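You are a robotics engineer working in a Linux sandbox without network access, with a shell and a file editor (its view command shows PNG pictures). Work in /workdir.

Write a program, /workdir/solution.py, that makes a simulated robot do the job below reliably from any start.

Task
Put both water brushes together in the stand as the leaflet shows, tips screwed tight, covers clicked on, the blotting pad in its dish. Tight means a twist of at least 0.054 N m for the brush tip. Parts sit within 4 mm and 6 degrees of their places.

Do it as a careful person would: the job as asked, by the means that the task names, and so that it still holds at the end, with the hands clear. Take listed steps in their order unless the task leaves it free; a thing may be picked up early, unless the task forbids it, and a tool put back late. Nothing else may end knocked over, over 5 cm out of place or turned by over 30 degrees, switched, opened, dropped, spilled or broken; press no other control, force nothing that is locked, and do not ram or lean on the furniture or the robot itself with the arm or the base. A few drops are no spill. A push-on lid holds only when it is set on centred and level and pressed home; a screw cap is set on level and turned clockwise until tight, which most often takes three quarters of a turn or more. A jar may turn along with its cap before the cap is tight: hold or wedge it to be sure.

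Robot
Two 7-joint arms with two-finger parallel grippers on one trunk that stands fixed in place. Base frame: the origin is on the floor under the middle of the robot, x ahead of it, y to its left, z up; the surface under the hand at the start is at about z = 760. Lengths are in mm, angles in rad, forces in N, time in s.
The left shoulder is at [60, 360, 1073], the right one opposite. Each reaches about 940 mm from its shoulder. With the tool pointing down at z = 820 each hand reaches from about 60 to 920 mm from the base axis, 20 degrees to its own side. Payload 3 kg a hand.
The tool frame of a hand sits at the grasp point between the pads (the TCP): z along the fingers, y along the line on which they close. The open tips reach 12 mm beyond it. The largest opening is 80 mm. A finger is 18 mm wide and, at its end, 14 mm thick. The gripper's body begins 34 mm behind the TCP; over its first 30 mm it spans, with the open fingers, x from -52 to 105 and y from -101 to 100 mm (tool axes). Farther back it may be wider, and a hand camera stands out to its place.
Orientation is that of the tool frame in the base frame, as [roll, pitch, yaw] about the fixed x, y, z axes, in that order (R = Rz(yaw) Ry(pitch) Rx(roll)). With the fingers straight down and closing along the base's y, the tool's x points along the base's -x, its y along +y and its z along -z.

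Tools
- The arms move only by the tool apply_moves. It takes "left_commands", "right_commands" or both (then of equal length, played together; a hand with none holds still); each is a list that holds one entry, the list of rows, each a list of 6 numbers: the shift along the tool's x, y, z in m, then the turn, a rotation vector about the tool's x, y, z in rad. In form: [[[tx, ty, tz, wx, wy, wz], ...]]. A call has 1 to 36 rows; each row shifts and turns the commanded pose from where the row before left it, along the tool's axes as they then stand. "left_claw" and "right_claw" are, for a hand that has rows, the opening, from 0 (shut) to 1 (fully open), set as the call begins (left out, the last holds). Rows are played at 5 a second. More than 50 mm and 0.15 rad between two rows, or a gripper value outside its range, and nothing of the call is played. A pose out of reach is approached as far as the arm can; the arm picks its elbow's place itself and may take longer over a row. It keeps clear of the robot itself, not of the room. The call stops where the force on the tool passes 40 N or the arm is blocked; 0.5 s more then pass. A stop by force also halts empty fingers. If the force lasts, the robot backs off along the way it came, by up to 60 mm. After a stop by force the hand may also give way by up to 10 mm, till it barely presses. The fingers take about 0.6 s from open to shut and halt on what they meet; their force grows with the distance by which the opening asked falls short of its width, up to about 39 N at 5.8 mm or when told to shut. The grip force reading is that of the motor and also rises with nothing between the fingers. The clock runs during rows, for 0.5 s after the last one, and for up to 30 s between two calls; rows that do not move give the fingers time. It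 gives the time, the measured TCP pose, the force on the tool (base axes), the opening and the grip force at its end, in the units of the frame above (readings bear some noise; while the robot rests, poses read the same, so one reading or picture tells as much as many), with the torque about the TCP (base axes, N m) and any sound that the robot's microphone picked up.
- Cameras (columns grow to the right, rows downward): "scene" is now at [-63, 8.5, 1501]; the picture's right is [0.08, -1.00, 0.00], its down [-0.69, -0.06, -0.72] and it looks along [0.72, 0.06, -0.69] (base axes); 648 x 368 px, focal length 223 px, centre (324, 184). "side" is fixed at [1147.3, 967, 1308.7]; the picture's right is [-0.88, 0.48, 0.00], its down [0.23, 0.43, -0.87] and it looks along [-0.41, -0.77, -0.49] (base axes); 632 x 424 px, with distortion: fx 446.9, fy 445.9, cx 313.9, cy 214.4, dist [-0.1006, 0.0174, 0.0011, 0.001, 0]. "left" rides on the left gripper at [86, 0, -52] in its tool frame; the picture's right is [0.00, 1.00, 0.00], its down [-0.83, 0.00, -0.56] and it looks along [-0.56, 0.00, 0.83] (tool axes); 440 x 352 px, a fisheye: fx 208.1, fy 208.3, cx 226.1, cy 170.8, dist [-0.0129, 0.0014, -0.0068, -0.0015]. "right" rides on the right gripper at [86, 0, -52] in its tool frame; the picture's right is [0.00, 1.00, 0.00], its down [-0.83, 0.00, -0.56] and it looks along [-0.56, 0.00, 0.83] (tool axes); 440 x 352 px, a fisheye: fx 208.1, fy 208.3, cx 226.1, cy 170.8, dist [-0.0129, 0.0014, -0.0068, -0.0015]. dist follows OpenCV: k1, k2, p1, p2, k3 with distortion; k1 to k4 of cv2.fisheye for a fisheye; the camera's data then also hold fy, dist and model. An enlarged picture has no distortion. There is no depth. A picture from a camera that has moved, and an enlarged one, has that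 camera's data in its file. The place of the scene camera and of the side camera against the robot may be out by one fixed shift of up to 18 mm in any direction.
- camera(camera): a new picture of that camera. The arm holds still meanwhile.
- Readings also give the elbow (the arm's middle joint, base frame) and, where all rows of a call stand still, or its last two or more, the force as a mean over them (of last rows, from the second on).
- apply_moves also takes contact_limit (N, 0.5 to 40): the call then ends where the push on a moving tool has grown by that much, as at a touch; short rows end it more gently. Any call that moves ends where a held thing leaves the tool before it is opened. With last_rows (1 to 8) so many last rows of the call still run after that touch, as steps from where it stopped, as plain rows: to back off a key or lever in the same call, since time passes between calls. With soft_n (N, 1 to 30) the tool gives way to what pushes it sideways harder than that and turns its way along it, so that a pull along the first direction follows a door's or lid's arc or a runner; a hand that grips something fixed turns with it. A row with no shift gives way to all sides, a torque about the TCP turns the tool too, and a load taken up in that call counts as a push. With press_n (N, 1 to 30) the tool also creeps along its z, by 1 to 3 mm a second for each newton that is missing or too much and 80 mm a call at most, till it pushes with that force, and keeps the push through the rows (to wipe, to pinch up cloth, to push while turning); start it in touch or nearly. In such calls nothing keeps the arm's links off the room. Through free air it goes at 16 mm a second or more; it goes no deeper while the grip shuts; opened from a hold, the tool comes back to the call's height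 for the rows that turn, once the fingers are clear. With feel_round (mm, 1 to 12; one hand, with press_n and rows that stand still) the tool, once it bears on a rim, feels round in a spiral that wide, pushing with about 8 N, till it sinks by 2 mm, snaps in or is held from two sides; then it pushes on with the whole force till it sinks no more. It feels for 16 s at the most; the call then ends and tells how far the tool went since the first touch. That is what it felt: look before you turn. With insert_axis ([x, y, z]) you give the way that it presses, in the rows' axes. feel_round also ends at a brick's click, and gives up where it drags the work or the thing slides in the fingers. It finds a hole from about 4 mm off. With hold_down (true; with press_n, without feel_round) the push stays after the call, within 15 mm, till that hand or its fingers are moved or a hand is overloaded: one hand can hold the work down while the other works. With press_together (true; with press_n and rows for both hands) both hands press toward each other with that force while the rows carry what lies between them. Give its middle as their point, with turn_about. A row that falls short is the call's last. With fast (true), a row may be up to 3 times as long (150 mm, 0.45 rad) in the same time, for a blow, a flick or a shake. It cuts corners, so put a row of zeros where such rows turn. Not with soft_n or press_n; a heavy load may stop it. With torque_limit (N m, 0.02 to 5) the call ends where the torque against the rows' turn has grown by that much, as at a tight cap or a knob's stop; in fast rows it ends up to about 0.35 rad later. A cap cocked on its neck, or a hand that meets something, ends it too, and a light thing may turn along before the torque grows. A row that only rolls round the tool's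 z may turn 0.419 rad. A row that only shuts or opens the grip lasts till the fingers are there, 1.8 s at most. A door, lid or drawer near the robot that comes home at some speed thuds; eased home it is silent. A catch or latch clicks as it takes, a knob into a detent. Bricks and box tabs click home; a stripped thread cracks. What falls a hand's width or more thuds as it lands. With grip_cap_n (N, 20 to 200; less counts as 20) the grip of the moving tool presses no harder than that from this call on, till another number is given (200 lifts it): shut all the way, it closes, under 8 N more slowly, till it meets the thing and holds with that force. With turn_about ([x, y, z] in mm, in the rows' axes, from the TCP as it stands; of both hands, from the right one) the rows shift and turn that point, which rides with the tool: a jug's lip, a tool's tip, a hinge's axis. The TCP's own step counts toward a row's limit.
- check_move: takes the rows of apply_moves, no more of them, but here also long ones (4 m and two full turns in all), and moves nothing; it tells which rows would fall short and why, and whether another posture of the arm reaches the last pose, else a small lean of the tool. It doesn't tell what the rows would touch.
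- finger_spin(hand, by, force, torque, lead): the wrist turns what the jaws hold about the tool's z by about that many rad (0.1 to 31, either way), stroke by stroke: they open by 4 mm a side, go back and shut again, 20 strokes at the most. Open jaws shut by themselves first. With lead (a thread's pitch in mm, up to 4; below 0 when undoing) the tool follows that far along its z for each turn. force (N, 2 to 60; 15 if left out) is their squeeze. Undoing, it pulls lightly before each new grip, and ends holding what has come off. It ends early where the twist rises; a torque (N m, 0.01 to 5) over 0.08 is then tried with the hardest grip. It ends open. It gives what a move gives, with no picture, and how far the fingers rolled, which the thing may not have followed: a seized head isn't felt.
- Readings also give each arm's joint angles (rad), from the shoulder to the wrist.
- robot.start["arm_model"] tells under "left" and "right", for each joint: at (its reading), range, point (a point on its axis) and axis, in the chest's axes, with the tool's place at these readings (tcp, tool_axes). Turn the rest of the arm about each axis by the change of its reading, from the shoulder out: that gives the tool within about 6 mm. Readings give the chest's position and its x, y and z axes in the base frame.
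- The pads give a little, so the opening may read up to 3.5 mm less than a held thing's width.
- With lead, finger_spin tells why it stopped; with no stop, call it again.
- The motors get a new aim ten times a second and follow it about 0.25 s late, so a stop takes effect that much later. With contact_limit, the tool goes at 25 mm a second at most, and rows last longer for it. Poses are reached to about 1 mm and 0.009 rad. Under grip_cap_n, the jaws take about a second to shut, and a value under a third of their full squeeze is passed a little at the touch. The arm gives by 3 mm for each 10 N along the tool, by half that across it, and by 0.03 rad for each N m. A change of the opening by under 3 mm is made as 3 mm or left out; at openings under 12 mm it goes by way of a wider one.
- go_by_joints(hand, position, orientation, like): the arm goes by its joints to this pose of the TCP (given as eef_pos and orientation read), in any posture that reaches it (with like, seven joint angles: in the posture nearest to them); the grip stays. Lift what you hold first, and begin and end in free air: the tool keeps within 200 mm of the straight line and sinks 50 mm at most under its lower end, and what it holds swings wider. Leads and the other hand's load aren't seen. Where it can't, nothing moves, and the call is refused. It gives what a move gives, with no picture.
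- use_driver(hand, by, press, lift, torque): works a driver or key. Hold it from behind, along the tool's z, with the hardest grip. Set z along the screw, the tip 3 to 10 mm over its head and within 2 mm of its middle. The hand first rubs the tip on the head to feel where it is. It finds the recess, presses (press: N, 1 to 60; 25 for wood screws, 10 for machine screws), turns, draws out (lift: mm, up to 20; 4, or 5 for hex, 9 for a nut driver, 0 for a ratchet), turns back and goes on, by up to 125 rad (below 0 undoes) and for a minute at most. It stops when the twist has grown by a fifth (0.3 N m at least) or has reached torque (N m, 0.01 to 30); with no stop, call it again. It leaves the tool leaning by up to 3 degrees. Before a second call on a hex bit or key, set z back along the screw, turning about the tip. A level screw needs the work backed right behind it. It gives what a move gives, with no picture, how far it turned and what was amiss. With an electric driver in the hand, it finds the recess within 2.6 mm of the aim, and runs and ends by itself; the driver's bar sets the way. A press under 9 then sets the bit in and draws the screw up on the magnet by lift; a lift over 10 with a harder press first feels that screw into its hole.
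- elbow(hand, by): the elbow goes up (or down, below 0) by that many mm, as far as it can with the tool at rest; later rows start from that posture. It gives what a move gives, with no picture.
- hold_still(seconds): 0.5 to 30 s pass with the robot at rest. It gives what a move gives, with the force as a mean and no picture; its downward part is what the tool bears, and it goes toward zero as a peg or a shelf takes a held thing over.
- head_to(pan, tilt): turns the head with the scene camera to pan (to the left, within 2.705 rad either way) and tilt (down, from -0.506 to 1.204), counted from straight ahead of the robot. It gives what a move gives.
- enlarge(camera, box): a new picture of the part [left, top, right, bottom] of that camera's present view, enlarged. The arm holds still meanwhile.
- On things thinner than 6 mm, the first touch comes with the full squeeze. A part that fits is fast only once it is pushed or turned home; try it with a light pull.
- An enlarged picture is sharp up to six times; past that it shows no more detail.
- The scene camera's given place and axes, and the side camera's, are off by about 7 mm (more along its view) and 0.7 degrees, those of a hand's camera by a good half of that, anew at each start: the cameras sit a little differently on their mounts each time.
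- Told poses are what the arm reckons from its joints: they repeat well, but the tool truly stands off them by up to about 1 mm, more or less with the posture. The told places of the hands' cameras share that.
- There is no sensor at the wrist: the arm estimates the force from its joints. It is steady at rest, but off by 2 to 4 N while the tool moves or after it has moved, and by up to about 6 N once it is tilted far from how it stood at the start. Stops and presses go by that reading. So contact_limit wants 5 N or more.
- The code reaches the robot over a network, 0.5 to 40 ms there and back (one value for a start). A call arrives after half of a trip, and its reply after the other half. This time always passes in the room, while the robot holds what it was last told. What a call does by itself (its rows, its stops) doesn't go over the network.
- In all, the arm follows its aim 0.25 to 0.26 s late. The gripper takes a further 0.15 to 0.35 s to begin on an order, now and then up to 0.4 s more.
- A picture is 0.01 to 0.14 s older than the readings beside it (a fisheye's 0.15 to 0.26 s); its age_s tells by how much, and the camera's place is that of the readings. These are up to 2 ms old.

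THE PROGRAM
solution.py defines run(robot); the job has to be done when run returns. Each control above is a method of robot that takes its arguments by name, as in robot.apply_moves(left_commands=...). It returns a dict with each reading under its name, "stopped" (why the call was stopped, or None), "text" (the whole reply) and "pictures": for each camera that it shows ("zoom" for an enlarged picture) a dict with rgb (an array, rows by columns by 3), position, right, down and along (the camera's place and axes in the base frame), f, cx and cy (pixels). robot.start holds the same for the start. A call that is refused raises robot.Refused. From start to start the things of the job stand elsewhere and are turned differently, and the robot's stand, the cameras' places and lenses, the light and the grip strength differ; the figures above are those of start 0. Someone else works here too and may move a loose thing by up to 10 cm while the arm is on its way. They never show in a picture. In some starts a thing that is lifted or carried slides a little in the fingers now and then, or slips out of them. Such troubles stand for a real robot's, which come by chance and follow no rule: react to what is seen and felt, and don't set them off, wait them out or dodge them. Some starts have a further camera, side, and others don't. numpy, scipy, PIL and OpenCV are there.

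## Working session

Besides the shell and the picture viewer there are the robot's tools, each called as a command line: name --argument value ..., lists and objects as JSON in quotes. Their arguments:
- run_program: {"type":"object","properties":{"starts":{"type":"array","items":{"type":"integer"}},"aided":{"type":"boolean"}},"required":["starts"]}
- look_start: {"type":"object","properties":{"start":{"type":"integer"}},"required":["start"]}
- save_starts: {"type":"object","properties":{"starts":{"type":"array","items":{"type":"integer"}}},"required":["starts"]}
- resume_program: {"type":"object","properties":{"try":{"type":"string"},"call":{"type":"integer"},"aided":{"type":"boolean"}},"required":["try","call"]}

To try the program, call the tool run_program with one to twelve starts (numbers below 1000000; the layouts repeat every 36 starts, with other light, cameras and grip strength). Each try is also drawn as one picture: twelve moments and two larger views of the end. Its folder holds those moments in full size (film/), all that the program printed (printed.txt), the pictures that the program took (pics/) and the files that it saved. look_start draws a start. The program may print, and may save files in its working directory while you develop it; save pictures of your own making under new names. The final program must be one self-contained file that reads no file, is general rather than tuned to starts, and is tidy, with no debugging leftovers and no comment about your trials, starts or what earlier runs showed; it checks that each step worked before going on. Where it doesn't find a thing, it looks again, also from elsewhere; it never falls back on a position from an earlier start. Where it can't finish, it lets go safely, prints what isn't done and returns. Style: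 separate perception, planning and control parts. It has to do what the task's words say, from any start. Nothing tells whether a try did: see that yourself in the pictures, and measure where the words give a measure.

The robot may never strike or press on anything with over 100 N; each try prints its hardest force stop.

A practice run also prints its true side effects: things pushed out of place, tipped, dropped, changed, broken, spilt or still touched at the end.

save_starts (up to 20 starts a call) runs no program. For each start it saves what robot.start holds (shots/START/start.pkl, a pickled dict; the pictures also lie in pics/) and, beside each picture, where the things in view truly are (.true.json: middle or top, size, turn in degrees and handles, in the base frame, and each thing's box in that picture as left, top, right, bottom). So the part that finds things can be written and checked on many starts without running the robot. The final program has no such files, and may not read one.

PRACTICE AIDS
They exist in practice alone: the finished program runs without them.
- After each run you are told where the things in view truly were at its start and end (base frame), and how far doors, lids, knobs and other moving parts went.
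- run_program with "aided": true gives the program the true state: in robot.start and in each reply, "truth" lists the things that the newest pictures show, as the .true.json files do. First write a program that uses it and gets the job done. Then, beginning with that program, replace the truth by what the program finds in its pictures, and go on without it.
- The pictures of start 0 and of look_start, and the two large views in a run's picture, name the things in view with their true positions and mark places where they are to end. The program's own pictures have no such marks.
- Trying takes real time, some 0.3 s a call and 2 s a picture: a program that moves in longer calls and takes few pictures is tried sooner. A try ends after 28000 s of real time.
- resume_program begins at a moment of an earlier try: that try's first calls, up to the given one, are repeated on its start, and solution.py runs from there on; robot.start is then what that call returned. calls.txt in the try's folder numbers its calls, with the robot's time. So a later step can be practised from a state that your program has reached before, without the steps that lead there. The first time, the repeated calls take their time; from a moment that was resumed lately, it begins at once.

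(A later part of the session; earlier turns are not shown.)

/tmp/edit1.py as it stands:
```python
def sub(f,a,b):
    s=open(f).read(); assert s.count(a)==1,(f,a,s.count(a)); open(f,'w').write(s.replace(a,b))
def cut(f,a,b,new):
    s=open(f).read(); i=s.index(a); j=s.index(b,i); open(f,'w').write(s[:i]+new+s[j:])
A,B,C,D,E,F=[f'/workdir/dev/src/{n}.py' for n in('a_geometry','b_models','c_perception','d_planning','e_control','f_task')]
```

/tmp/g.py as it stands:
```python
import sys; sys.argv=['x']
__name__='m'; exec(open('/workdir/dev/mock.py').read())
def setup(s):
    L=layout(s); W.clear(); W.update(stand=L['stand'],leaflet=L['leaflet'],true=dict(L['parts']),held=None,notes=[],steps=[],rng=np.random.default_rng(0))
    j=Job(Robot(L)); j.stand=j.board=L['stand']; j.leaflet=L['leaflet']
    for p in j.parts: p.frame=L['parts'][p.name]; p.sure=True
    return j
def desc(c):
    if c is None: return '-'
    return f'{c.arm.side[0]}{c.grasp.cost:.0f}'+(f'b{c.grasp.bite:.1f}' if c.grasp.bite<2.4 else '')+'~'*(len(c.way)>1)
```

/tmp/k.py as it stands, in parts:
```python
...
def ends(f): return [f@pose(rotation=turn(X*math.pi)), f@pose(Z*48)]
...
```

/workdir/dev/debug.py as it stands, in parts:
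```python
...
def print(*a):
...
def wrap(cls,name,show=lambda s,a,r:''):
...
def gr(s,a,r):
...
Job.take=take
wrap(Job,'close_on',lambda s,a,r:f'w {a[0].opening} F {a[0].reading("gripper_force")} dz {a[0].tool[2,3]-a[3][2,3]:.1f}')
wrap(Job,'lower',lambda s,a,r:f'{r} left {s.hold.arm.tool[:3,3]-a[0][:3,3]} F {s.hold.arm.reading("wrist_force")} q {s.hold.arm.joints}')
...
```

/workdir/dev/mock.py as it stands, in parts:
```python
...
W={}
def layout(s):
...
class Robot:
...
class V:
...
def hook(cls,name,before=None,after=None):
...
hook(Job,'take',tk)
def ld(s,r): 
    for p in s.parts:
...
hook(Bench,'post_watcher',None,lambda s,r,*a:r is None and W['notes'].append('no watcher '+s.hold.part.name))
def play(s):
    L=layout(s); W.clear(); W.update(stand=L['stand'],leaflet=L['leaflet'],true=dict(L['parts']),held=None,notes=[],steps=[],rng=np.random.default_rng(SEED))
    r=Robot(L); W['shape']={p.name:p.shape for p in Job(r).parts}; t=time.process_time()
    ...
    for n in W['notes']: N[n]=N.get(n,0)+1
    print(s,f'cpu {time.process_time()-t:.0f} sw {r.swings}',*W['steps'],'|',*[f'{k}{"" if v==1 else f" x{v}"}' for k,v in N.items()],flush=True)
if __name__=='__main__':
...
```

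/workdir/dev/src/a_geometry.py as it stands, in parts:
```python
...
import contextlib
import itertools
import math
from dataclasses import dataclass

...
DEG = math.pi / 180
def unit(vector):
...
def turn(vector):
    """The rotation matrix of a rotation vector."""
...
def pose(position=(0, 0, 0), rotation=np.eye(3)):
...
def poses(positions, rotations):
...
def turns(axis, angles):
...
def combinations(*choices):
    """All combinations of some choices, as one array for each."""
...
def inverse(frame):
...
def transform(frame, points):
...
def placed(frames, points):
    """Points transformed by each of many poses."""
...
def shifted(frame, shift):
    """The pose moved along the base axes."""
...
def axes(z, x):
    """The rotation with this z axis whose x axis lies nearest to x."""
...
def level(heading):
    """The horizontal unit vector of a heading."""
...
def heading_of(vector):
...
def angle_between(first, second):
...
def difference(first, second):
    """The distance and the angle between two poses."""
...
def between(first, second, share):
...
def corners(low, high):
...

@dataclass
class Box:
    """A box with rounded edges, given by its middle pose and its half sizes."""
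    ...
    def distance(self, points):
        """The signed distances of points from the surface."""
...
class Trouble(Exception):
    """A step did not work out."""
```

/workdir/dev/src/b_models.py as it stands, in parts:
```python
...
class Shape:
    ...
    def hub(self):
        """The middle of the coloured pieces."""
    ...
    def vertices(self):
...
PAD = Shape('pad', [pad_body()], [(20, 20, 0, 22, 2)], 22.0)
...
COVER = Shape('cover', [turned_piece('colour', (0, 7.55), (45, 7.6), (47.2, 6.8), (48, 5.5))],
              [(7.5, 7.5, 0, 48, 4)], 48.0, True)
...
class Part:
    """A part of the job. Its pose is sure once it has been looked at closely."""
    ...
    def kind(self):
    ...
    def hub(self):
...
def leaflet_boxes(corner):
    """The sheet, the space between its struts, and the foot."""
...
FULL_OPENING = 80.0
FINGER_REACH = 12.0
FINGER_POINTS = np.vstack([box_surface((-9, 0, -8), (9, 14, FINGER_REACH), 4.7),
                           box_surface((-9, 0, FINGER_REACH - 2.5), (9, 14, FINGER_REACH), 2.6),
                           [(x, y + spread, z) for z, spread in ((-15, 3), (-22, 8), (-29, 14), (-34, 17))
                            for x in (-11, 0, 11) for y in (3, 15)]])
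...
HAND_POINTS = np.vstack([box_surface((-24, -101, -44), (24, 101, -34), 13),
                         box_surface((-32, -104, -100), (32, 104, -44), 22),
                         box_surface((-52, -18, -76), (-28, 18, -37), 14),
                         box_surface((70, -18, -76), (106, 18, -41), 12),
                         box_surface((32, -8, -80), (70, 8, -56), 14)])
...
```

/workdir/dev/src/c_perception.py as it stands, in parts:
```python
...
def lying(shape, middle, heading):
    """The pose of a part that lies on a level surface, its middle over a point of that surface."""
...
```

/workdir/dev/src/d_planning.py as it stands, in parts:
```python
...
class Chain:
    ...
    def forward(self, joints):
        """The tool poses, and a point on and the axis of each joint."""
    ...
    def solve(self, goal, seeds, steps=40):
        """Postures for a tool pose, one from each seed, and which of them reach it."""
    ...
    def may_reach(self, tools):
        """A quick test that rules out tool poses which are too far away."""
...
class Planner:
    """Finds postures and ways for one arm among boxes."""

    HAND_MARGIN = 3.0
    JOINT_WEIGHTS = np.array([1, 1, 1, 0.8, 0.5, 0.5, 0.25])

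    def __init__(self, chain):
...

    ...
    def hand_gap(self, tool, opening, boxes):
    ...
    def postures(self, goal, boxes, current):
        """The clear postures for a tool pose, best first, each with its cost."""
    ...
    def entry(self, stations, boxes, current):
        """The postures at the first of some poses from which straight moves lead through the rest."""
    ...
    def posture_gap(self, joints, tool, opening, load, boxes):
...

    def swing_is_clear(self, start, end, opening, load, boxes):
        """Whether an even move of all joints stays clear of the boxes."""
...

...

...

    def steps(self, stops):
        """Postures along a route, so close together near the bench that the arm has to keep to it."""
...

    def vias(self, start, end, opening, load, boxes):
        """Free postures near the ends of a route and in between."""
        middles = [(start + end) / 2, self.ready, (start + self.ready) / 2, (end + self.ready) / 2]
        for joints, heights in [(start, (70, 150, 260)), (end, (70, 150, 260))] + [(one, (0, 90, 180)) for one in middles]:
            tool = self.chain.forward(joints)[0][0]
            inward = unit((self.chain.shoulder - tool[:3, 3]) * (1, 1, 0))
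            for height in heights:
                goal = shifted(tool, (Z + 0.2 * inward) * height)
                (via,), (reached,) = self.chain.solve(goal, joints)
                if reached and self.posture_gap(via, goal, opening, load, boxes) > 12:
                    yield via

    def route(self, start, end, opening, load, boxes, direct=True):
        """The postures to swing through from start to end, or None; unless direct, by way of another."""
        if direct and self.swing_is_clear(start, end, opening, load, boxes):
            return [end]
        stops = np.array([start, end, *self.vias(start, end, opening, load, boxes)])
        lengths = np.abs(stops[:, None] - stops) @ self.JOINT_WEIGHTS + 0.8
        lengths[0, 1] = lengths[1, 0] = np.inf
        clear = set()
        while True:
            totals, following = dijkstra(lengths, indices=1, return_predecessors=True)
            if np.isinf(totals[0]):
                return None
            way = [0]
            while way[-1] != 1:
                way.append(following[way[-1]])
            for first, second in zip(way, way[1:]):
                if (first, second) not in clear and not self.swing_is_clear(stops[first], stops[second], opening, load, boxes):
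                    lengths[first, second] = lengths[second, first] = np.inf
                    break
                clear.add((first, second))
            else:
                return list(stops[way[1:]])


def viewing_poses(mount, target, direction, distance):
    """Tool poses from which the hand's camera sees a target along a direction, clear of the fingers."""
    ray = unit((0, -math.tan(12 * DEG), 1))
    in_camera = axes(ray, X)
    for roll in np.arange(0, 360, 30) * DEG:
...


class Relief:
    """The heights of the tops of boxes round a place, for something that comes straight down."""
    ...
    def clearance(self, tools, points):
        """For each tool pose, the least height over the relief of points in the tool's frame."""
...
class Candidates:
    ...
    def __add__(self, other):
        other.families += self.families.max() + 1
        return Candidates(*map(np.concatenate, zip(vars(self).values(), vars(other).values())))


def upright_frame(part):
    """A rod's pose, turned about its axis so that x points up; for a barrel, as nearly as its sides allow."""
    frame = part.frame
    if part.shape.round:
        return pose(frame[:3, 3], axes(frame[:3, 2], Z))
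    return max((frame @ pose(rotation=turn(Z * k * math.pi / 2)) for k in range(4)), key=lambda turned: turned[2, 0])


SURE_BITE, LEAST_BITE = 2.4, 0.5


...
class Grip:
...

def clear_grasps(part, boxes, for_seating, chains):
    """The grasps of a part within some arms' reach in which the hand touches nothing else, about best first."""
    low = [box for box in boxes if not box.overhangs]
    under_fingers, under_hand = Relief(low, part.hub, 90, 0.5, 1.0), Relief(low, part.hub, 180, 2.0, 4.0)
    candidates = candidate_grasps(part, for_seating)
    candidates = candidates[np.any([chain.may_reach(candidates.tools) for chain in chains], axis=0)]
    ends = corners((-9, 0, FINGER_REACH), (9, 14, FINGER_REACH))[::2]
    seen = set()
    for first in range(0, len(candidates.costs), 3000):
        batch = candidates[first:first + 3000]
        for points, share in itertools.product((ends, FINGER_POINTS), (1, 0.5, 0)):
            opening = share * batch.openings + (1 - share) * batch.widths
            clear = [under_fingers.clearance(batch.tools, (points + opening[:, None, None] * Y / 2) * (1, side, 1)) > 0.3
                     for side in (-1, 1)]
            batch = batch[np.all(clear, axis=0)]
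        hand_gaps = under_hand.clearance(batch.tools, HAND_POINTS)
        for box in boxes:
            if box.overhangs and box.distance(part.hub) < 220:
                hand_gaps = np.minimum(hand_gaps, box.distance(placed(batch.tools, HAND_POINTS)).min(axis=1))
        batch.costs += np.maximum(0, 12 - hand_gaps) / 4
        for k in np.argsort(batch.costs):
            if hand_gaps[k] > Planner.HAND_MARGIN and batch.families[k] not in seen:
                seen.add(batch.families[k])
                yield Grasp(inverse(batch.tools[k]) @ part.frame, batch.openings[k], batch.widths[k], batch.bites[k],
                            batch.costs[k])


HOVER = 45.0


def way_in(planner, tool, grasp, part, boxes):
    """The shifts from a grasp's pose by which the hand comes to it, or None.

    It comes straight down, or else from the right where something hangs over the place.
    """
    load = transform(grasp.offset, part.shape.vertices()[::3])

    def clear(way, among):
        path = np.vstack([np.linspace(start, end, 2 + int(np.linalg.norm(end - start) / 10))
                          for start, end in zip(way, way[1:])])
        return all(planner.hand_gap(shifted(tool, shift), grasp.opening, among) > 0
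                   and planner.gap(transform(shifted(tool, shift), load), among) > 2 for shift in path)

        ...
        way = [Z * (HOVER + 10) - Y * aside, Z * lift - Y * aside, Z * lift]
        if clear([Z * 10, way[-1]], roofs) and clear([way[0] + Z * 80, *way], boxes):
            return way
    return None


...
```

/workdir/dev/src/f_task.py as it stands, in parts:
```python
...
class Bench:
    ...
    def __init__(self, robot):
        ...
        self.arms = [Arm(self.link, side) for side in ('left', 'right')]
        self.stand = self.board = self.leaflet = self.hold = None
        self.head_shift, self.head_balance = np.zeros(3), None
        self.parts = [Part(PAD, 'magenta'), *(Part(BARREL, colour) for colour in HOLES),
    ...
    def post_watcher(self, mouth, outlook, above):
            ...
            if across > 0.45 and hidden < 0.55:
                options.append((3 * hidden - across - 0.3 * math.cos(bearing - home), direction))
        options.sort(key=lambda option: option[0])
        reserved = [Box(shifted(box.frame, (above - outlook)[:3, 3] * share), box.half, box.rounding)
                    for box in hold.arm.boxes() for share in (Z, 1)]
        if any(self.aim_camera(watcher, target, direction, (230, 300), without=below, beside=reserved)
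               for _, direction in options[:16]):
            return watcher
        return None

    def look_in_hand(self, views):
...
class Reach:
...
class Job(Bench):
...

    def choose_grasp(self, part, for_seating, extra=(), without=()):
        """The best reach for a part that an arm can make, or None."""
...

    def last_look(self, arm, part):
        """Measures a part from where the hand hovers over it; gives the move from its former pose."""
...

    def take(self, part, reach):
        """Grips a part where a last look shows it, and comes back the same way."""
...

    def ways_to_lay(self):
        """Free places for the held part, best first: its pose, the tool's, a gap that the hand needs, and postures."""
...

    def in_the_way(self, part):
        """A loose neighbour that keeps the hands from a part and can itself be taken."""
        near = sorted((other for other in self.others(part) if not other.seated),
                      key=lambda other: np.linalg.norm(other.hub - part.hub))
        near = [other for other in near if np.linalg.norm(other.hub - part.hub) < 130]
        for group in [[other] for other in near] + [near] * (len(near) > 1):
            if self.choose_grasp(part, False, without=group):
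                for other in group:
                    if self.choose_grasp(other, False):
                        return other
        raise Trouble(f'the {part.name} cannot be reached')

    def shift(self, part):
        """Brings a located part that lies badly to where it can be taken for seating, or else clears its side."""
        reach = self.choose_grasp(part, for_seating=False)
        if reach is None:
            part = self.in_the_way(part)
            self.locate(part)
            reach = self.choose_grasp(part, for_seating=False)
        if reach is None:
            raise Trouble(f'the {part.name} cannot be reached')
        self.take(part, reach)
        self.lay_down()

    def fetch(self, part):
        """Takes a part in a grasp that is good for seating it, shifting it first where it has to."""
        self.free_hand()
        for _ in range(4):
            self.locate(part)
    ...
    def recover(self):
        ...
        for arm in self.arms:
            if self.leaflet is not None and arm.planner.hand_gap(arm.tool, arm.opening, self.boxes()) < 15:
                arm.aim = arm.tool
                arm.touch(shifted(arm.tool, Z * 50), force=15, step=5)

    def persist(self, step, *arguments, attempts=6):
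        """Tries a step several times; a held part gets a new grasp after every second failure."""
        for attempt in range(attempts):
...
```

```bash
cd /workdir; export OMP_NUM_THREADS=1 OPENBLAS_NUM_THREADS=1; cat > /tmp/e7.py <<'E'
exec(open('/tmp/edit1.py').read())
cut(D,'    def swing_is_clear(','    def steps(','''    def swing_is_clear(self, start, end, opening, load, boxes, margin):
        """Whether an even move of all joints stays clear of the boxes, by less near its ends."""
        travel = np.abs(end - start).max()
        shares = np.linspace(0, 1, 6 + int(travel * 9))
        path = start + shares[:, None] * (end - start)
        tools = self.chain.forward(path)[0]

        def gap(k):
            return self.posture_gap(path[k], tools[k], opening, load, boxes)

        margins = np.minimum(min(0, gap(0)) + 60 * travel * shares, min(0, gap(-1)) + 60 * travel * (1 - shares))
        return all(gap(k) >= min(margin, margins[k]) for k in range(1, len(shares) - 1))

''')
cut(D,'    def vias(','def viewing_poses(','''    def vias(self, start, end, opening, load, boxes):
        """Free postures above the ends of a route, also to the right of them, and in between."""
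        near_ends = (70, 0), (150, 0), (260, 0), (25, 45), (80, 70), (170, 90), (280, 110)
        middles = (start + end) / 2, self.ready, (start + self.ready) / 2, (end + self.ready) / 2
        for joints, (height, aside) in [*itertools.product((start, end), near_ends),
                                        *itertools.product(middles, ((0, 0), (90, 0), (180, 0)))]:
            tool = self.chain.forward(joints)[0][0]
            inward = unit((self.chain.shoulder - tool[:3, 3]) * (1, 1, 0))
            goal = shifted(tool, (Z + 0.2 * inward) * height - Y * aside)
            (via,), (reached,) = self.chain.solve(goal, joints)
            if reached and self.posture_gap(via, goal, opening, load, boxes) > 12:
                yield via

    def route(self, start, end, opening, load, boxes, direct=True):
        """The postures to swing through from start to end, or None; unless direct, by way of another."""
        if direct and self.swing_is_clear(start, end, opening, load, boxes, self.SWING_MARGINS[0]):
            return [end]
        stops = np.array([start, end, *self.vias(start, end, opening, load, boxes)])
        lengths = np.abs(stops[:, None] - stops) @ self.JOINT_WEIGHTS + 0.8
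        lengths[0, 1] = lengths[1, 0] = np.inf
        for margin in self.SWING_MARGINS:
            way = shortest_way(lengths, lambda first, second: self.swing_is_clear(
                stops[first], stops[second], opening, load, boxes, margin))
            if way:
                return list(stops[way[1:]])
        return None


def shortest_way(lengths, passable):
    """The shortest way from node 0 to node 1 of a graph, or None; only the edges that matter are tested."""
    lengths, passable = lengths.copy(), functools.cache(passable)
    while True:
        totals, following = dijkstra(lengths, indices=1, return_predecessors=True)
        if np.isinf(totals[0]):
            return None
        way = [0]
        while way[-1] != 1:
            way.append(following[way[-1]])
        blocked = next((edge for edge in zip(way, way[1:]) if not passable(*edge)), None)
        if blocked is None:
            return way
        lengths[blocked] = lengths[blocked[::-1]] = np.inf


''')
sub(D,'''    HAND_MARGIN = 3.0
''','''    HAND_MARGIN = 3.0
    SWING_MARGINS = (20.0, 12.0)
''')
sub(A,'import itertools\n','import functools\nimport itertools\n')
sub(D,'''    def clear(way, among):
        path = np.vstack([np.linspace(start, end, 2 + int(np.linalg.norm(end - start) / 10))
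                          for start, end in zip(way, way[1:])])
        return all(planner.hand_gap(shifted(tool, shift), grasp.opening, among) > 0
''','''    def clear(way, among, margin=0):
        path = np.vstack([np.linspace(start, end, 2 + int(np.linalg.norm(end - start) / 10))
                          for start, end in zip(way, way[1:])])
        return all(planner.hand_gap(shifted(tool, shift), grasp.opening, among) > margin
''')
sub(D,'''        if clear([Z * 10, way[-1]], roofs) and clear([way[0] + Z * 80, *way], boxes):
''','''        if clear([Z * 10, way[-1]], roofs) and clear([way[0] + Z * 80, way[0]], roofs, 15) and clear(way, boxes):
''')
E
python3 /tmp/e7.py; (timeout 560 python3 dev/mock.py $(seq 0 2 35) > /tmp/m0.txt) & timeout 560 python3 dev/mock.py $(seq 1 2 35) > /tmp/m1.txt; wait; sort -n /tmp/m0.txt /tmp/m1.txt
```

```text
0 cpu 15 sw 490 mpadL0 bbarL0 obarR0 btip*R4 btipR1 otipR2 bcov*L5 bcovR1 ocovR1 | Done.
1 cpu 25 sw 588 mpadR0 bcov*L19b0.7 bbar*L-0 bbarR4 obar*R1 obarR2 btipL0 otip*R3 otipR1 bcovR1 ocovL1 | Done.
2 cpu 14 sw 496 mpadR0 bbarL0 obar*R6 obarL3 btipL3 otip*L5 otipL1 bcovR2 ocovR1 | Done.
3 cpu 15 sw 524 mpadL2 bbarL0 obarR0 | blue tip cannot be reached. x17 Giving up: the blue tip cannot be reached. Not done: blue tip, orange tip, blue cover, orange cover.
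4 cpu 18 sw 582 mpadR0 btip*L18b0.8~ bbarL1 obarR0 btipL1 otipL1 bcovR1 ocov*R3 ocovL1 | Done.
5 cpu 14 sw 472 mpadR0 bcov*R11 bbarL3 obarR0 btipL3 otipR1 bcovL1 ocovR1 | no watcher magenta pad Done.
6 cpu 15 sw 506 mpadR0 bbarL2 obarR0 btip*L9~ btipR1 otipR0 bcovL4 ocov*R2 ocovL1 | Done.
7 cpu 15 sw 475 mpadR0 bbarL0 obarR0 btip*L2 btipR1 otipR5 bcovR1 ocovR1 | Done.
8 cpu 13 sw 454 mpadR0 bbarL2 obarR0 btipL0 otipR5 bcovL1 ocovL3 | Done.
9 cpu 16 sw 459 mpadR0 bbarL0 obarR0 btipL5 otipR4 bcov*L4~ bcovR1 ocovR1 | Done.
10 cpu 14 sw 447 mpadR1 bbarL0 obarR0 btipR0 otip*R3 otipL1 bcovL1 ocovL0 | Done.
11 cpu 15 sw 466 mpadR0 bbarL0 obarR0 btip*R3 btipR1 otipR4 bcovL1 ocovR1 | Done.
12 cpu 17 sw 473 mpadR0 bbar*L-0 bbarR2 obarR0 btipL7 otipL0 bcovL0 ocovR1 | Done.
13 cpu 23 sw 646 mpadR0 bbar*L-0 otip*L15b0.9 bbarR3 obarR0 btip*L7 btipR1 otipL1 bcovR1 ocovR1 | orange tip cannot be reached. blue tip cannot be reached. x2 Done.
14 cpu 13 sw 434 mpadR0 bbarL0 obarR0 btipL5 otipR1 bcovL1 ocovL1 | Done.
15 cpu 21 sw 468 mpadR0 bcov*R3 bbarL1 obarR0 btip*L3 btipR1 otipR1 bcovL1 ocovR1 | no watcher magenta pad Done.
16 cpu 10 sw 449 mpadR2 bbarL0 obarR0 btipL1 otipL0 bcovR1 ocovR1 | Done.
17 cpu 16 sw 463 mpadL0 bbarL0 obarR0 btipL1 otipR2 bcov*L4~ bcovR1 ocovR1 | Done.
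18 cpu 16 sw 536 mpadR0 bbarL1 obarR1 btipR1 otip*R6 otipL1 bcovL2 ocovL1 | Done.
19 cpu 14 sw 472 mpadR0 bbarL0 obarR0 btipL0 otip*R1 otipL1 bcovL1 ocovR1 | Done.
20 cpu 15 sw 505 mpadR0 otip*L3 bbarL1 obarR0 btipL3 otipR1 bcovL4 ocovR0 | no watcher magenta pad Done.
21 cpu 23 sw 450 mpadR0 bbarL0 obarR0 | blue tip cannot be reached. x14 Giving up: the blue tip cannot be reached. Not done: blue tip, orange tip, blue cover, orange cover.
22 cpu 12 sw 444 mpadR0 bbarL0 obarR0 btipL1 otipR0 bcovL4 ocovR1 | Done.
23 cpu 14 sw 472 mpadL0 bbarL0 obarR0 btip*L3 btipR1 otipL4 bcovL5 ocovR2 | Done.
24 cpu 17 sw 504 mpadL0 otip*R7 ocov*L8 bbarL0 obarR0 btipR1 otipR1 bcovR0 ocovL1 | Done.
25 cpu 16 sw 561 mpadL2 bbarL1 obar*R6 obarR4 btipR3 otip*L5 otipL1 bcovR0 ocovR1 | Done.
26 cpu 14 sw 495 mpadL0 bbarL1 obarR1 btip*R3 btipR1 otipL2 bcovL2 ocovR1 | Done.
27 cpu 15 sw 485 mpad*L2~ mpadR0 bbarL0 obarR0 btipL1 otip*R3 otipL1 bcovR0 ocovR5 | Done.
28 cpu 15 sw 495 mpadR1 btip*L7 bbarL0 obarR0 btipR1 otipR0 bcov*L6 bcovR1 ocovR1 | Done.
29 cpu 12 sw 461 mpadR0 bcov*L7 bbarL0 obarR0 btipR2 otipL2 bcovR1 ocovR2 | Done.
30 cpu 22 sw 596 mpadR0 otip*L6 bbarL1 obarR4 btipR1 otipL1 bcov*L3 bcovL1 ocov*R0 ocovL1 | Done.
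31 cpu 25 sw 556 mpadR1 otip*L8b2.2 bbar*L-0 bbarR2 obarR1 btip*L3~ btipR1 otipL1 bcov*L3~ bcovR1 ocovR1 | Done.
32 cpu 12 sw 381 mpadR0 bbarL1 obarR0 btipL4 otipR1 bcovL4 ocovR1 | Done.
33 cpu 17 sw 508 mpadR0 bbarL1 obarR0 btipR5 otipL0 bcov*L7 bcovR1 ocov*R4 ocovR1 | Done.
34 cpu 18 sw 524 mpadR0 bbar*L1 bbarR4 obarR0 btipL1 otipL2 bcovL0 ocovL1 | Done.
35 cpu 21 sw 528 mpadR0 bbar*L-0 bbarL2 obarR0 btipL4 otip*L6 otipR1 bcovR0 ocovR1 | Done.
```

```bash
cd /workdir; cat /tmp/top.py; cat /tmp/i.py
```

```text
import sys; A=sys.argv[1:]
exec(open('/tmp/g.py').read())
def top(j,text,S=0.95,extra=()):
    im=np.full((int(400*S),int(620*S),3),255,np.uint8); B=inverse(j.board)
    def px(P): P=transform(B,P); return np.column_stack([(330-P[:,1])*S,(220-P[:,0])*S])
    def poly(P,c,fill=False):
        h=cv2.convexHull((px(P)*8).astype(np.int32))
        cv2.fillConvexPoly(im,h,c,cv2.LINE_AA,3) if fill else cv2.polylines(im,[h],True,c,1,cv2.LINE_AA,3)
    for b in bench_boxes(j.board)+stand_boxes(j.stand): poly(transform(b.frame,corners(-b.half,b.half)),(90,90,90))
    b=leaflet_boxes(j.leaflet)[0]; poly(transform(b.frame,corners(-b.half,b.half)),(0,160,0))
    for p in j.parts:
        for v,m in p.shape.pieces: poly(transform(p.frame,v),{'blue':(200,90,0),'orange':(0,130,255),'magenta':(160,0,200)}[p.colour] if m=='colour' else (60,60,60),True)
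    for P in extra: poly(P,(0,0,255))
    cv2.putText(im,text+f' {j.board[:2,3].round()}',(3,14),0,0.5,(0,0,0),1); return im
if __name__=='m' and A: sheet([top(setup(int(s)),s) for s in A],2)
import sys; A=sys.argv[1:]
exec(open('/tmp/g.py').read())
class Any:
    def may_reach(s,t): return np.ones(len(t),bool)
for a in A:
    s,k=map(int,a.split(':')[:2]); seat=a.endswith('s')
    j=setup(s); p=j.parts[k]; B=j.boxes(p)
    print(s,p.name,'rel',transform(inverse(j.board),p.hub),'axis',p.frame[:3,2],'leaflet rel',transform(inverse(j.board),j.leaflet[:3,3]),heading_of(j.leaflet[:3,0])/DEG)
    G=list(clear_grasps(p,B,seat,[Any()])); ch=[a.planner.chain for a in j.arms]
    G2=list(clear_grasps(p,B,seat,ch)); print(' clear',len(G),'in reach',len(G2),'no leaflet',len(list(clear_grasps(p,bench_boxes(j.board)+stand_boxes(j.stand),seat,ch))))
    T=np.array([p.frame@inverse(g.offset) for g in G]).reshape(-1,4,4)
    if len(T): 
        d=np.linalg.norm(T[:,:3,3]-207*T[:,:3,2]-ch[0].shoulder,axis=1); k=d.argmin(); print(' nearest',d.min(),T[k,:3,2],G[k].bite)
    for g in G2[:6]:
        t=p.frame@inverse(g.offset); o=[]
        for arm in j.arms:
            c=arm.planner.chain; q,ok=c.solve(shifted(t,Z*45),arm.planner.seeds); q2,ok2=c.solve(t,arm.planner.seeds)
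            o.append((int(ok.sum()),int(ok2.sum()),round(max([arm.planner.arm_gap(x,B) for x in q2[ok2]],default=-99)),len(arm.planner.entry([shifted(t,Z*45),t],B,arm.planner.ready))))
        print('  ',f'{g.cost:.1f} b{g.bite:.1f}',t[:3,2],t[:3,0],o)
```

```bash
cd /workdir; export OMP_NUM_THREADS=1 OPENBLAS_NUM_THREADS=1; cp -r dev/src dev/src_v4; python3 /tmp/top.py 3 21 13 1; python3 /tmp/i.py 3:3 21:3 13:3 13:4
```

```text
3 blue tip rel [ 83.14 -10.46 -32.01] axis [-0.28  0.94 -0.19] leaflet rel [-145.86  241.07  -39.86] -1.0
 clear 107 in reach 0 no leaflet 0
 nearest 824.949407705283 [ 0.09 -0.29 -0.95] 3.319980824691797
21 blue tip rel [-71.22 213.75 -31.74] axis [-0.98 -0.05 -0.19] leaflet rel [-148.59  232.71  -39.92] 0.0
 clear 0 in reach 0 no leaflet 1655
13 blue tip rel [ 78.07  41.88 -31.82] axis [-0.64  0.77  0.01] leaflet rel [-112.62  249.01  -40.15] 2.0
 clear 0 in reach 0 no leaflet 275
13 orange tip rel [ 78.89  11.41 -31.5 ] axis [-0.59  0.81  0.02] leaflet rel [-112.62  249.01  -40.15] 2.0
 clear 2 in reach 1 no leaflet 99
 nearest 848.9067234170636 [-0.14  0.36 -0.92] 1.3303837283414737
   15.8 b1.3 [-0.14  0.36 -0.92] [-0.58  0.72  0.37] [(0, 0, -99, 0), (11, 11, 40, 3)]
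```

View /tmp/m.png

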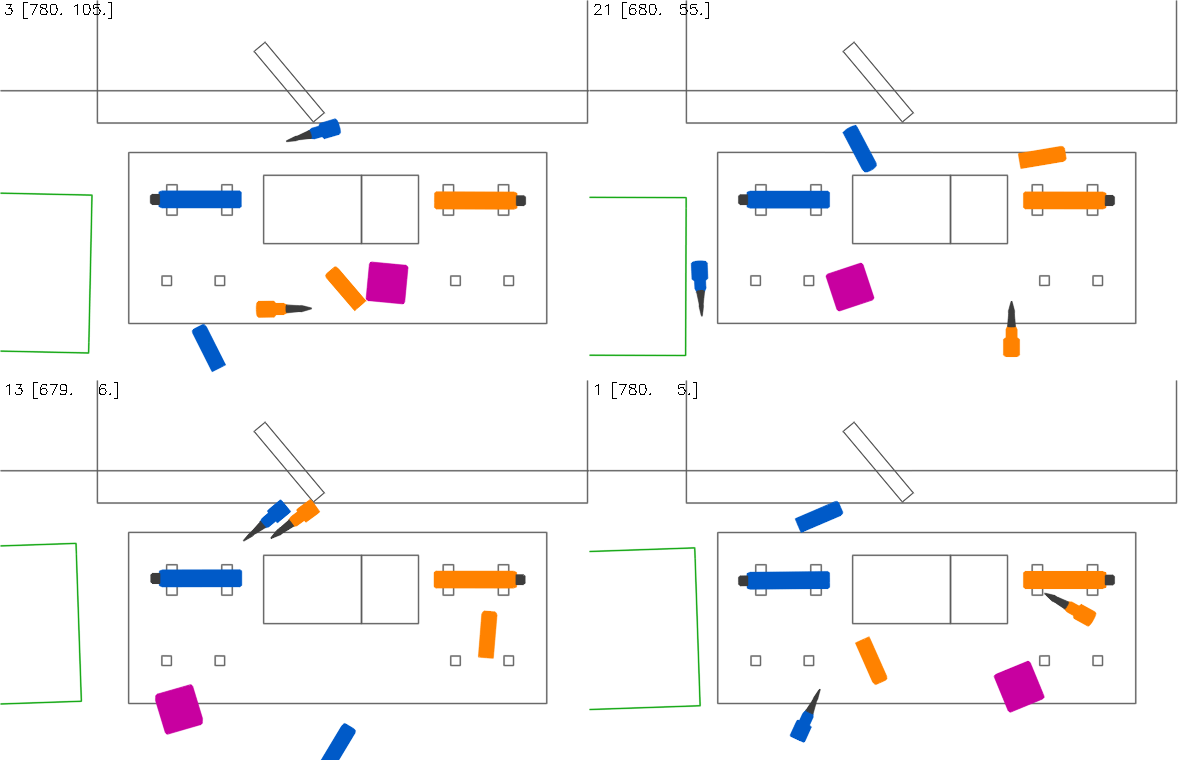

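```bash
cd /workdir; export OMP_NUM_THREADS=1 OPENBLAS_NUM_THREADS=1; cat > /tmp/e8.py <<'E'
exec(open('/tmp/edit1.py').read())
sub(D,'''@dataclass
class Grasp:''','''class Leeway:
    """Tests many poses of the hand at once against the boxes round a place."""

    def __init__(self, boxes, middle, reach):
        low = [box for box in boxes if not box.overhangs]
        self.roofs = [box for box in boxes if box.overhangs and box.distance(middle) < reach + 130]
        self.under_fingers, self.under_hand = Relief(low, middle, reach, 0.5, 1.0), Relief(low, middle, reach + 90, 2.0, 4.0)

    def fingers_clear(self, tools, openings, points=FINGER_POINTS):
        finger = points + openings[:, None, None] * Y / 2
        return np.all([self.under_fingers.clearance(tools, finger * (1, side, 1)) > 0.3 for side in (-1, 1)], axis=0)

    def hand_gaps(self, tools):
        gaps = [box.distance(placed(tools, HAND_POINTS)).min(axis=1) for box in self.roofs]
        return np.min([self.under_hand.clearance(tools, HAND_POINTS), *gaps], axis=0)


@dataclass
class Grasp:''')
sub(D,'''        return Candidates(*map(np.concatenate, zip(vars(self).values(), vars(other).values())))
''','''        return Candidates(*map(np.concatenate, zip(vars(self).values(), vars(other).values())))

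    def within_reach(self, chains):
        return self[np.any([chain.may_reach(self.tools) for chain in chains], axis=0)]

    def best(self, part, hand_gaps, seen):
        """The best grasp of each family not yet seen in which the hand has room, best first."""
        costs = self.costs + np.maximum(0, 12 - hand_gaps) / 4
        for k in np.argsort(costs):
            if hand_gaps[k] > Planner.HAND_MARGIN and self.families[k] not in seen:
                seen.add(self.families[k])
                yield Grasp(inverse(self.tools[k]) @ part.frame, self.openings[k], self.widths[k], self.bites[k], costs[k])
''')
cut(D,'def clear_grasps(','HOVER = 45.0','''def clear_grasps(part, boxes, for_seating, chains):
    """The grasps of a part within some arms' reach in which the hand touches nothing else, about best first."""
    leeway, seen = Leeway(boxes, part.hub, 90), set()
    candidates = candidate_grasps(part, for_seating).within_reach(chains)
    ends = corners((-9, 0, FINGER_REACH), (9, 14, FINGER_REACH))[::2]
    for first in range(0, len(candidates.costs), 3000):
        batch = candidates[first:first + 3000]
        for points, share in itertools.product((ends, FINGER_POINTS), (1, 0.5, 0)):
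            batch = batch[leeway.fingers_clear(batch.tools, share * batch.openings + (1 - share) * batch.widths, points)]
        yield from batch.best(part, leeway.hand_gaps(batch.tools), seen)


SHOVE_RUN_UP = 6.0


def shove_ways(part, boxes):
    """The free ways along which a lying rod can be pushed by a blunt end: the end, the way, and the rod's pose then."""
    ends = [(0.0, 1)] + [(part.shape.length, -1)] * (part.shape is COVER)
    floor = part.hub[2] - 7
    walls = [box for box in boxes if transform(box.frame, corners(-box.half, box.half))[:, 2].max() > floor + 2]
    for (height, sign), swerve, length in itertools.product(ends, range(-24, 25, 6), (35, 65, 95, 125)):
        end = transform(part.frame, Z * height)
        way = length * level(heading_of(sign * part.frame[:3, 2]) + swerve * DEG)
        frame = pose(end + way, turn(Z * swerve * DEG)) @ pose(-end) @ part.frame
        path = np.linspace(part.hub, transform(frame, part.shape.middle), 20)
        if Planner.gap(path, walls) > 4:
            yield end, way, frame


def clear_shoves(part, end, way, leeway, chains):
    """The poses in which the back of a finger can push a rod's end along a way, as grasps, best first."""
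    lean, pitch, flip, opening, aside, height = combinations(
        range(-42, 43, 7), (0, -10, 10), (-90, 90), (0, FULL_OPENING), (0, -4, 4, -8, 8), (-5, -2, 0))
    rotations = turns(Z, lean * DEG) @ turns(Y, pitch * DEG) @ axes(-X, Z) @ turns(Z, flip * DEG)
    edges = np.outer(np.sign(rotations[:, 2, 1]) * (opening / 2 + 14), Y) + Z * FINGER_REACH
    aims = np.column_stack([height + 9 * np.abs(np.sin(lean * DEG)), aside, np.full(len(lean), -SHOVE_RUN_UP)])
    x, _, z = ((-aims * (1, 1, 0))[:, None] @ rotations)[:, 0].T
    bites = np.minimum(9 - np.abs(x), -z)
    costs = np.abs(lean) / 20 + np.abs(pitch) / 8 + np.maximum(0, 3 - bites) + opening / 80
    tools = pose(end, axes(way, Z)) @ poses(aims - (rotations @ edges[..., None])[..., 0], rotations)
    batch = Candidates(tools, opening, opening, bites, costs, np.arange(len(costs)) // 15)[bites > -3].within_reach(chains)
    shifts = [pose(way * share) for share in np.linspace(0, 1, 2 + int(np.linalg.norm(way) / 12))]
    for shift in shifts:
        batch = batch[leeway.fingers_clear(shift @ batch.tools, batch.openings)]
    return batch.best(part, np.min([leeway.hand_gaps(shift @ batch.tools) for shift in shifts], axis=0), set())


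''')
cut(F,'    def choose_grasp(','    def last_look(','''    def reaches(self, part, grasp, boxes, onward=()):
        """How each arm can get to a grasp, and on by some shifts from it. One that has been tried costs more."""
        tool = part.frame @ inverse(grasp.offset)
        way = way_in(self.arms[0].planner, tool, grasp, part, boxes)
        for arm in self.arms_near(part.hub) if way else ():
            stations = [shifted(tool, shift) for shift in (*way, np.zeros(3), *onward)]
            entries = arm.planner.entry(stations, boxes, arm.planner.ready)
            if entries:
                tries = sum(np.all(np.less(difference(tool, tried), (5, 10 * DEG))) for tried in self.tried_grasps)
                cost = grasp.cost + 0.5 * entries[0][0] + len(way) - 1 + 1.5 * tries
                yield Reach(arm, grasp, way, [joints for _, joints in entries], cost)

    def choose_grasp(self, part, for_seating, extra=(), without=()):
        """The best reach for a part that an arm can make, or None."""
        present = self.boxes(part, *without)
        boxes, options = present + list(extra), []
        for grasp in itertools.islice(clear_grasps(part, boxes, for_seating, self.chains), 400):
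            if options and (len(options) > 5 or grasp.cost > min(option.cost for option in options) - 1.5):
                break
            for reach in self.reaches(part, grasp, boxes):
                if not for_seating:
                    options.append(reach)
                elif len(reach.way) == 1:
                    held = centred(grasp.offset, part.shape, grasp.width)
                    for cost, _, _ in seatings(reach.arm.planner, part, held, grasp.width, self.stand, present,
                                               reach.postures[0], spare=1.5)[:1]:
                        options.append(replace(reach, cost=reach.cost + 0.5 * cost))
        return min(options, key=lambda option: option.cost, default=None)

    def choose_shove(self, part):
        """The best push of a rod to where it can be grasped, as a reach and a way on from it; or None."""
        boxes, options = self.boxes(part), []
        leeway = Leeway(boxes, part.hub, 210)
        for end, way, frame in shove_ways(part, boxes):
            grasps = itertools.islice(clear_shoves(part, end, way, leeway, self.chains), 12)
            reach = next((reach for grasp in grasps for reach in self.reaches(part, grasp, boxes, [way])), None)
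            after = reach and self.choose_grasp(Part(part.shape, part.colour, frame), False, without=[part])
            if after:
                swerve = difference(frame, part.frame)[1]
                options.append((reach.cost + after.cost + np.linalg.norm(way) / 60 + swerve / (8 * DEG), reach, way))
        return min(options, key=lambda option: option[0])[1:] if options else None

''')
cut(F,'    def take(self','    def ways_to_lay(','''    @contextlib.contextmanager
    def hovering(self, part, reach):
        """Brings a hand over a part, and afterwards back the same way. Gives the tool's pose at the part."""
        arm, tool = reach.arm, part.frame @ inverse(reach.grasp.offset)
        self.tried_grasps.append(tool.copy())
        arm.grip(reach.grasp.opening, grip_cap_n=200)
        self.go(arm, reach.postures, shifted(tool, reach.way[0]))
        passed = reach.way[:1]
        try:
            for shift in reach.way[1:]:
                arm.move(shifted(tool, shift), step=12)
                passed.append(shift)
            yield tool
        finally:
            for shift in reversed(passed):
                arm.move(shifted(tool, shift), step=12)

    def take(self, part, reach):
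        """Grips a part where a last look shows it."""
        with self.hovering(part, reach) as tool:
            seen = self.last_look(reach.arm, part) @ tool
            tool[:] = shifted(seen, Z * (tool - seen)[2, 3])
            self.close_on(reach.arm, part, reach.grasp, tool)

    def shove(self, part, reach, way):
        """Pushes a rod along the bench with the back of a finger."""
        arm = reach.arm
        with self.hovering(part, reach) as tool:
            arm.settle(shifted(tool, Z * 22), 0.5)
            part.sure = False
            if arm.touch(tool, step=1.5):
                if arm.tool[2, 3] - tool[2, 3] > 3:
                    raise Trouble(f'the fingers met something on their way to the {part.name}')
                arm.move(shifted(arm.tool, Z * 1.5))
            start = arm.aim
            arm.touch(shifted(start, way + unit(way) * SHOVE_RUN_UP), step=3)
            part.frame = shifted(part.frame, (arm.tool - start)[:3, 3] - unit(way) * SHOVE_RUN_UP)
            arm.move(start, step=12)

''')
cut(F,'    def in_the_way(','    def fetch(','''    def in_the_way(self, part):
        """A loose neighbour that keeps the hands from a part and can itself be taken, or None."""
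        near = sorted((other for other in self.others(part) if not other.seated),
                      key=lambda other: np.linalg.norm(other.hub - part.hub))
        near = [other for other in near if np.linalg.norm(other.hub - part.hub) < 130]
        for group in [[other] for other in near] + [near] * (len(near) > 1):
            if self.choose_grasp(part, False, without=group):
                for other in group:
                    if self.choose_grasp(other, False):
                        return other
        return None

    def shift(self, part):
        """Brings a located part that lies badly to a better place, or else clears its side."""
        reach = self.choose_grasp(part, for_seating=False)
        if reach is None and (neighbour := self.in_the_way(part)):
            part = neighbour
            self.locate(part)
            reach = self.choose_grasp(part, for_seating=False)
        if reach:
            self.take(part, reach)
            self.lay_down()
        elif part.shape is not PAD and (shove := self.choose_shove(part)):
            self.shove(part, *shove)
        else:
            raise Trouble(f'the {part.name} cannot be reached')

''')
sub(A,'from dataclasses import dataclass','from dataclasses import dataclass, replace')
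sub(F,'''        self.stand = self.board = self.leaflet = self.hold = None
''','''        self.chains = [arm.planner.chain for arm in self.arms]
        self.stand = self.board = self.leaflet = self.hold = None
        self.tried_grasps, self.tried_views = [], []
''')
sub(F,'''                options.append((3 * hidden - across - 0.3 * math.cos(bearing - home), direction))
''','''                tries = sum(other is part and angle_between(direction, tried) < 20 * DEG for other, tried in self.tried_views)
                options.append((3 * hidden - across - 0.3 * math.cos(bearing - home) + 0.6 * tries, direction))
''')
sub(F,'''        if any(self.aim_camera(watcher, target, direction, (230, 300), without=below, beside=reserved)
               for _, direction in options[:16]):
            return watcher
        return None
''','''        for _, direction in options[:16]:
            if self.aim_camera(watcher, target, direction, (230, 300), without=below, beside=reserved):
                self.tried_views.append((part, direction))
                return watcher
        return None
''')
sub(F,'''            if self.leaflet is not None and arm.planner.hand_gap(arm.tool, arm.opening, self.boxes()) < 15:
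                arm.aim = arm.tool
                arm.touch(shifted(arm.tool, Z * 50), force=15, step=5)
''','''            if self.leaflet is not None and arm.planner.hand_gap(arm.tool, arm.opening, self.boxes()) < 15:
                roofed = arm.planner.hand_gap(shifted(arm.tool, Z * 50), arm.opening, leaflet_boxes(self.leaflet)) < 5
                arm.aim = arm.tool
                for shift in (Z * 15, Z * 10 - Y * 70) if roofed else (Z * 50,):
                    arm.touch(shifted(arm.tool, shift), force=15, step=5)
''')
E
python3 /tmp/e8.py; python3 - <<'E'
s=open('/workdir/dev/mock.py').read()
s=s.replace("def ld(s,r):","""def sv(s,r,p,R,way):
    f=W['true'][p.name]; sw=math.remainder(heading_of(way)-heading_of(f[:3,2]),math.pi); e=f[:3,3]
    W['true'][p.name]=pose(e+way,turn(Z*sw))@pose(-e)@f
    T=R.arm.tool; W['steps'].append(f"{p.colour[0]}{p.kind[:3]}>>{R.arm.side[0].upper()}{R.grasp.cost:.0f}{way[:2].round()}"+'~'*(len(R.way)>1))
    if VERB: print('shove',way,T[:3,:3],R.grasp)
hook(Job,'shove',None,sv)
def ld(s,r):""")
open('/workdir/dev/mock.py','w').write(s)
E
(timeout 560 python3 dev/mock.py 3 13 > /tmp/m0.txt 2>&1) & timeout 560 python3 dev/mock.py 21 1 > /tmp/m1.txt 2>&1; wait; cat /tmp/m0.txt /tmp/m1.txt
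```

```text
3 cpu 20 sw 502 mpadL2 btip>>L11[-8. 95.] btip*L8b2.2 bbarL0 obarR0 btipR1 otipL4 bcovL1 ocovL3 | Done.
13 cpu 25 sw 646 mpadR0 bbar*L-0 otip*L15b0.9 bbarR3 obarR0 btip*L7 btipR1 otipL1 bcovR1 ocovR1 | orange tip cannot be reached. blue tip cannot be reached. x2 Done.
21 cpu 72 sw 525 mpadR0 bbarL0 obarR0 btip>>L4[-35.  -5.]~ btip*L19b1.3~ btipL4 otipR0 bcov*L1 bcovR1 ocovR1 | blue tip cannot be reached. Done.
1 cpu 28 sw 589 mpadR0 bcov*L19b0.7 bbar*L-0 bbarR4 obar*R1 obarR2 btipL0 otip*R3 otipR1 bcovR1 ocovL1 | Done.
```

```bash
cd /workdir; export OMP_NUM_THREADS=1 OPENBLAS_NUM_THREADS=1; python3 - <<'E'
s=open('/workdir/dev/mock.py').read()
s=s.replace("def play(s):\n    L=layout(s);","""def displace(L,rng):
    j=Job(Robot(L)); j.stand=j.board=L['stand']; j.leaflet=L['leaflet']
    for p in j.parts: p.frame=L['parts'][p.name]
    while True:
        p=j.parts[rng.integers(7)]; h=p.hub+level(rng.uniform(0,7))*rng.uniform(30,100); r=transform(inverse(j.board),h)
        for floor in (-40,-34,-35):
            f=j.board@lying(p.shape,np.array([r[0],r[1],floor]),rng.uniform(0,7)); V=transform(f,p.shape.vertices())
            g=Planner.gap(V,j.boxes(p)); gh=Planner.gap(V[np.argsort(V[:,2])[:3]],j.boxes(p))
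            if -0.6<g and gh<0.6 and Planner.gap(V+Z*7,j.boxes(p))>3 and r[0]>-170:
                L['parts'][p.name]=f; return f'[{p.name} to {r[:2].round()} {heading_of(f[:3,2])/DEG:.0f}]'
def play(s):
    L=layout(s); note=displace(L,np.random.default_rng(SEED*100+s)) if SEED>=100 else '';""").replace("print(s,f'cpu","print(s,note,f'cpu")
open('/workdir/dev/mock.py','w').write(s)
s=open('/workdir/dev/debug.py').read()
s=s.replace("wrap(Job,'close_on'","wrap(Job,'choose_shove',lambda s,a,r:r and gr(s,0,r[0])+f' push {r[1]}'); wrap(Job,'shove',lambda s,a,r:f'{a[0].hub}')\nwrap(Job,'close_on'")
open('/workdir/dev/debug.py','w').write(s)
E
grep -n "def lying" -A16 dev/src/c_perception.py
sh dev/build.sh dev/debug.py; cp -r dev/src dev/src_v5
nohup sh -c 'for k in 1 100 102; do python3 dev/mock.py -seed $k $(seq 0 35); done' > /tmp/fz0.txt 2>&1 &
nohup sh -c 'for k in 2 101 103; do python3 dev/mock.py -seed $k $(seq 0 35); done' > /tmp/fz1.txt 2>&1 &
sleep 45; cat /tmp/fz0.txt
```

```text
248:def lying(shape, middle, heading):
249-    """The pose of a part that lies on a level surface, its middle over a point of that surface."""
250-    if shape is PAD:
251-        return pose(middle, turn(Z * heading))
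252-    droop, height = {'barrel': (0, 6.5), 'tip': (10 * DEG, 5.7), 'cover': (0, 7.5)}[shape.name]
253-    rotation = axes(level(heading) * math.cos(droop) - Z * math.sin(droop), Z)
254-    return pose(middle + Z * height, rotation) @ pose(-shape.middle)
255-
256-
257-def evidence_without(view, colour, others, ceiling):
258-    """Colour evidence that is at most the ceiling where other parts of that colour are."""
259-    evidence = colour_evidence(view, colour)
260-    taken = np.zeros(evidence.shape, np.uint8)
261-    for other in others:
262-        if other.colour == colour and (transform(inverse(view.frame), other.extent(0))[:, 2] > 5).all():
263-            for vertices, _ in other.shape.pieces:
264-                grown = vertices + 1.2 * unit(vertices - vertices.mean(axis=0))
0  cpu 15 sw 490 mpadL0 bbarL0 obarR0 btip*R4 btipR1 otipR2 bcov*L5 bcovR1 ocovR1 | Done.
1  cpu 23 sw 592 mpadR0 bcov*L19b0.7 bbar*L-0 bbarR2 obar*R2 obarR2 btipL0 otip*R3 otipR1 bcovR1 ocovL1 | Done.
```

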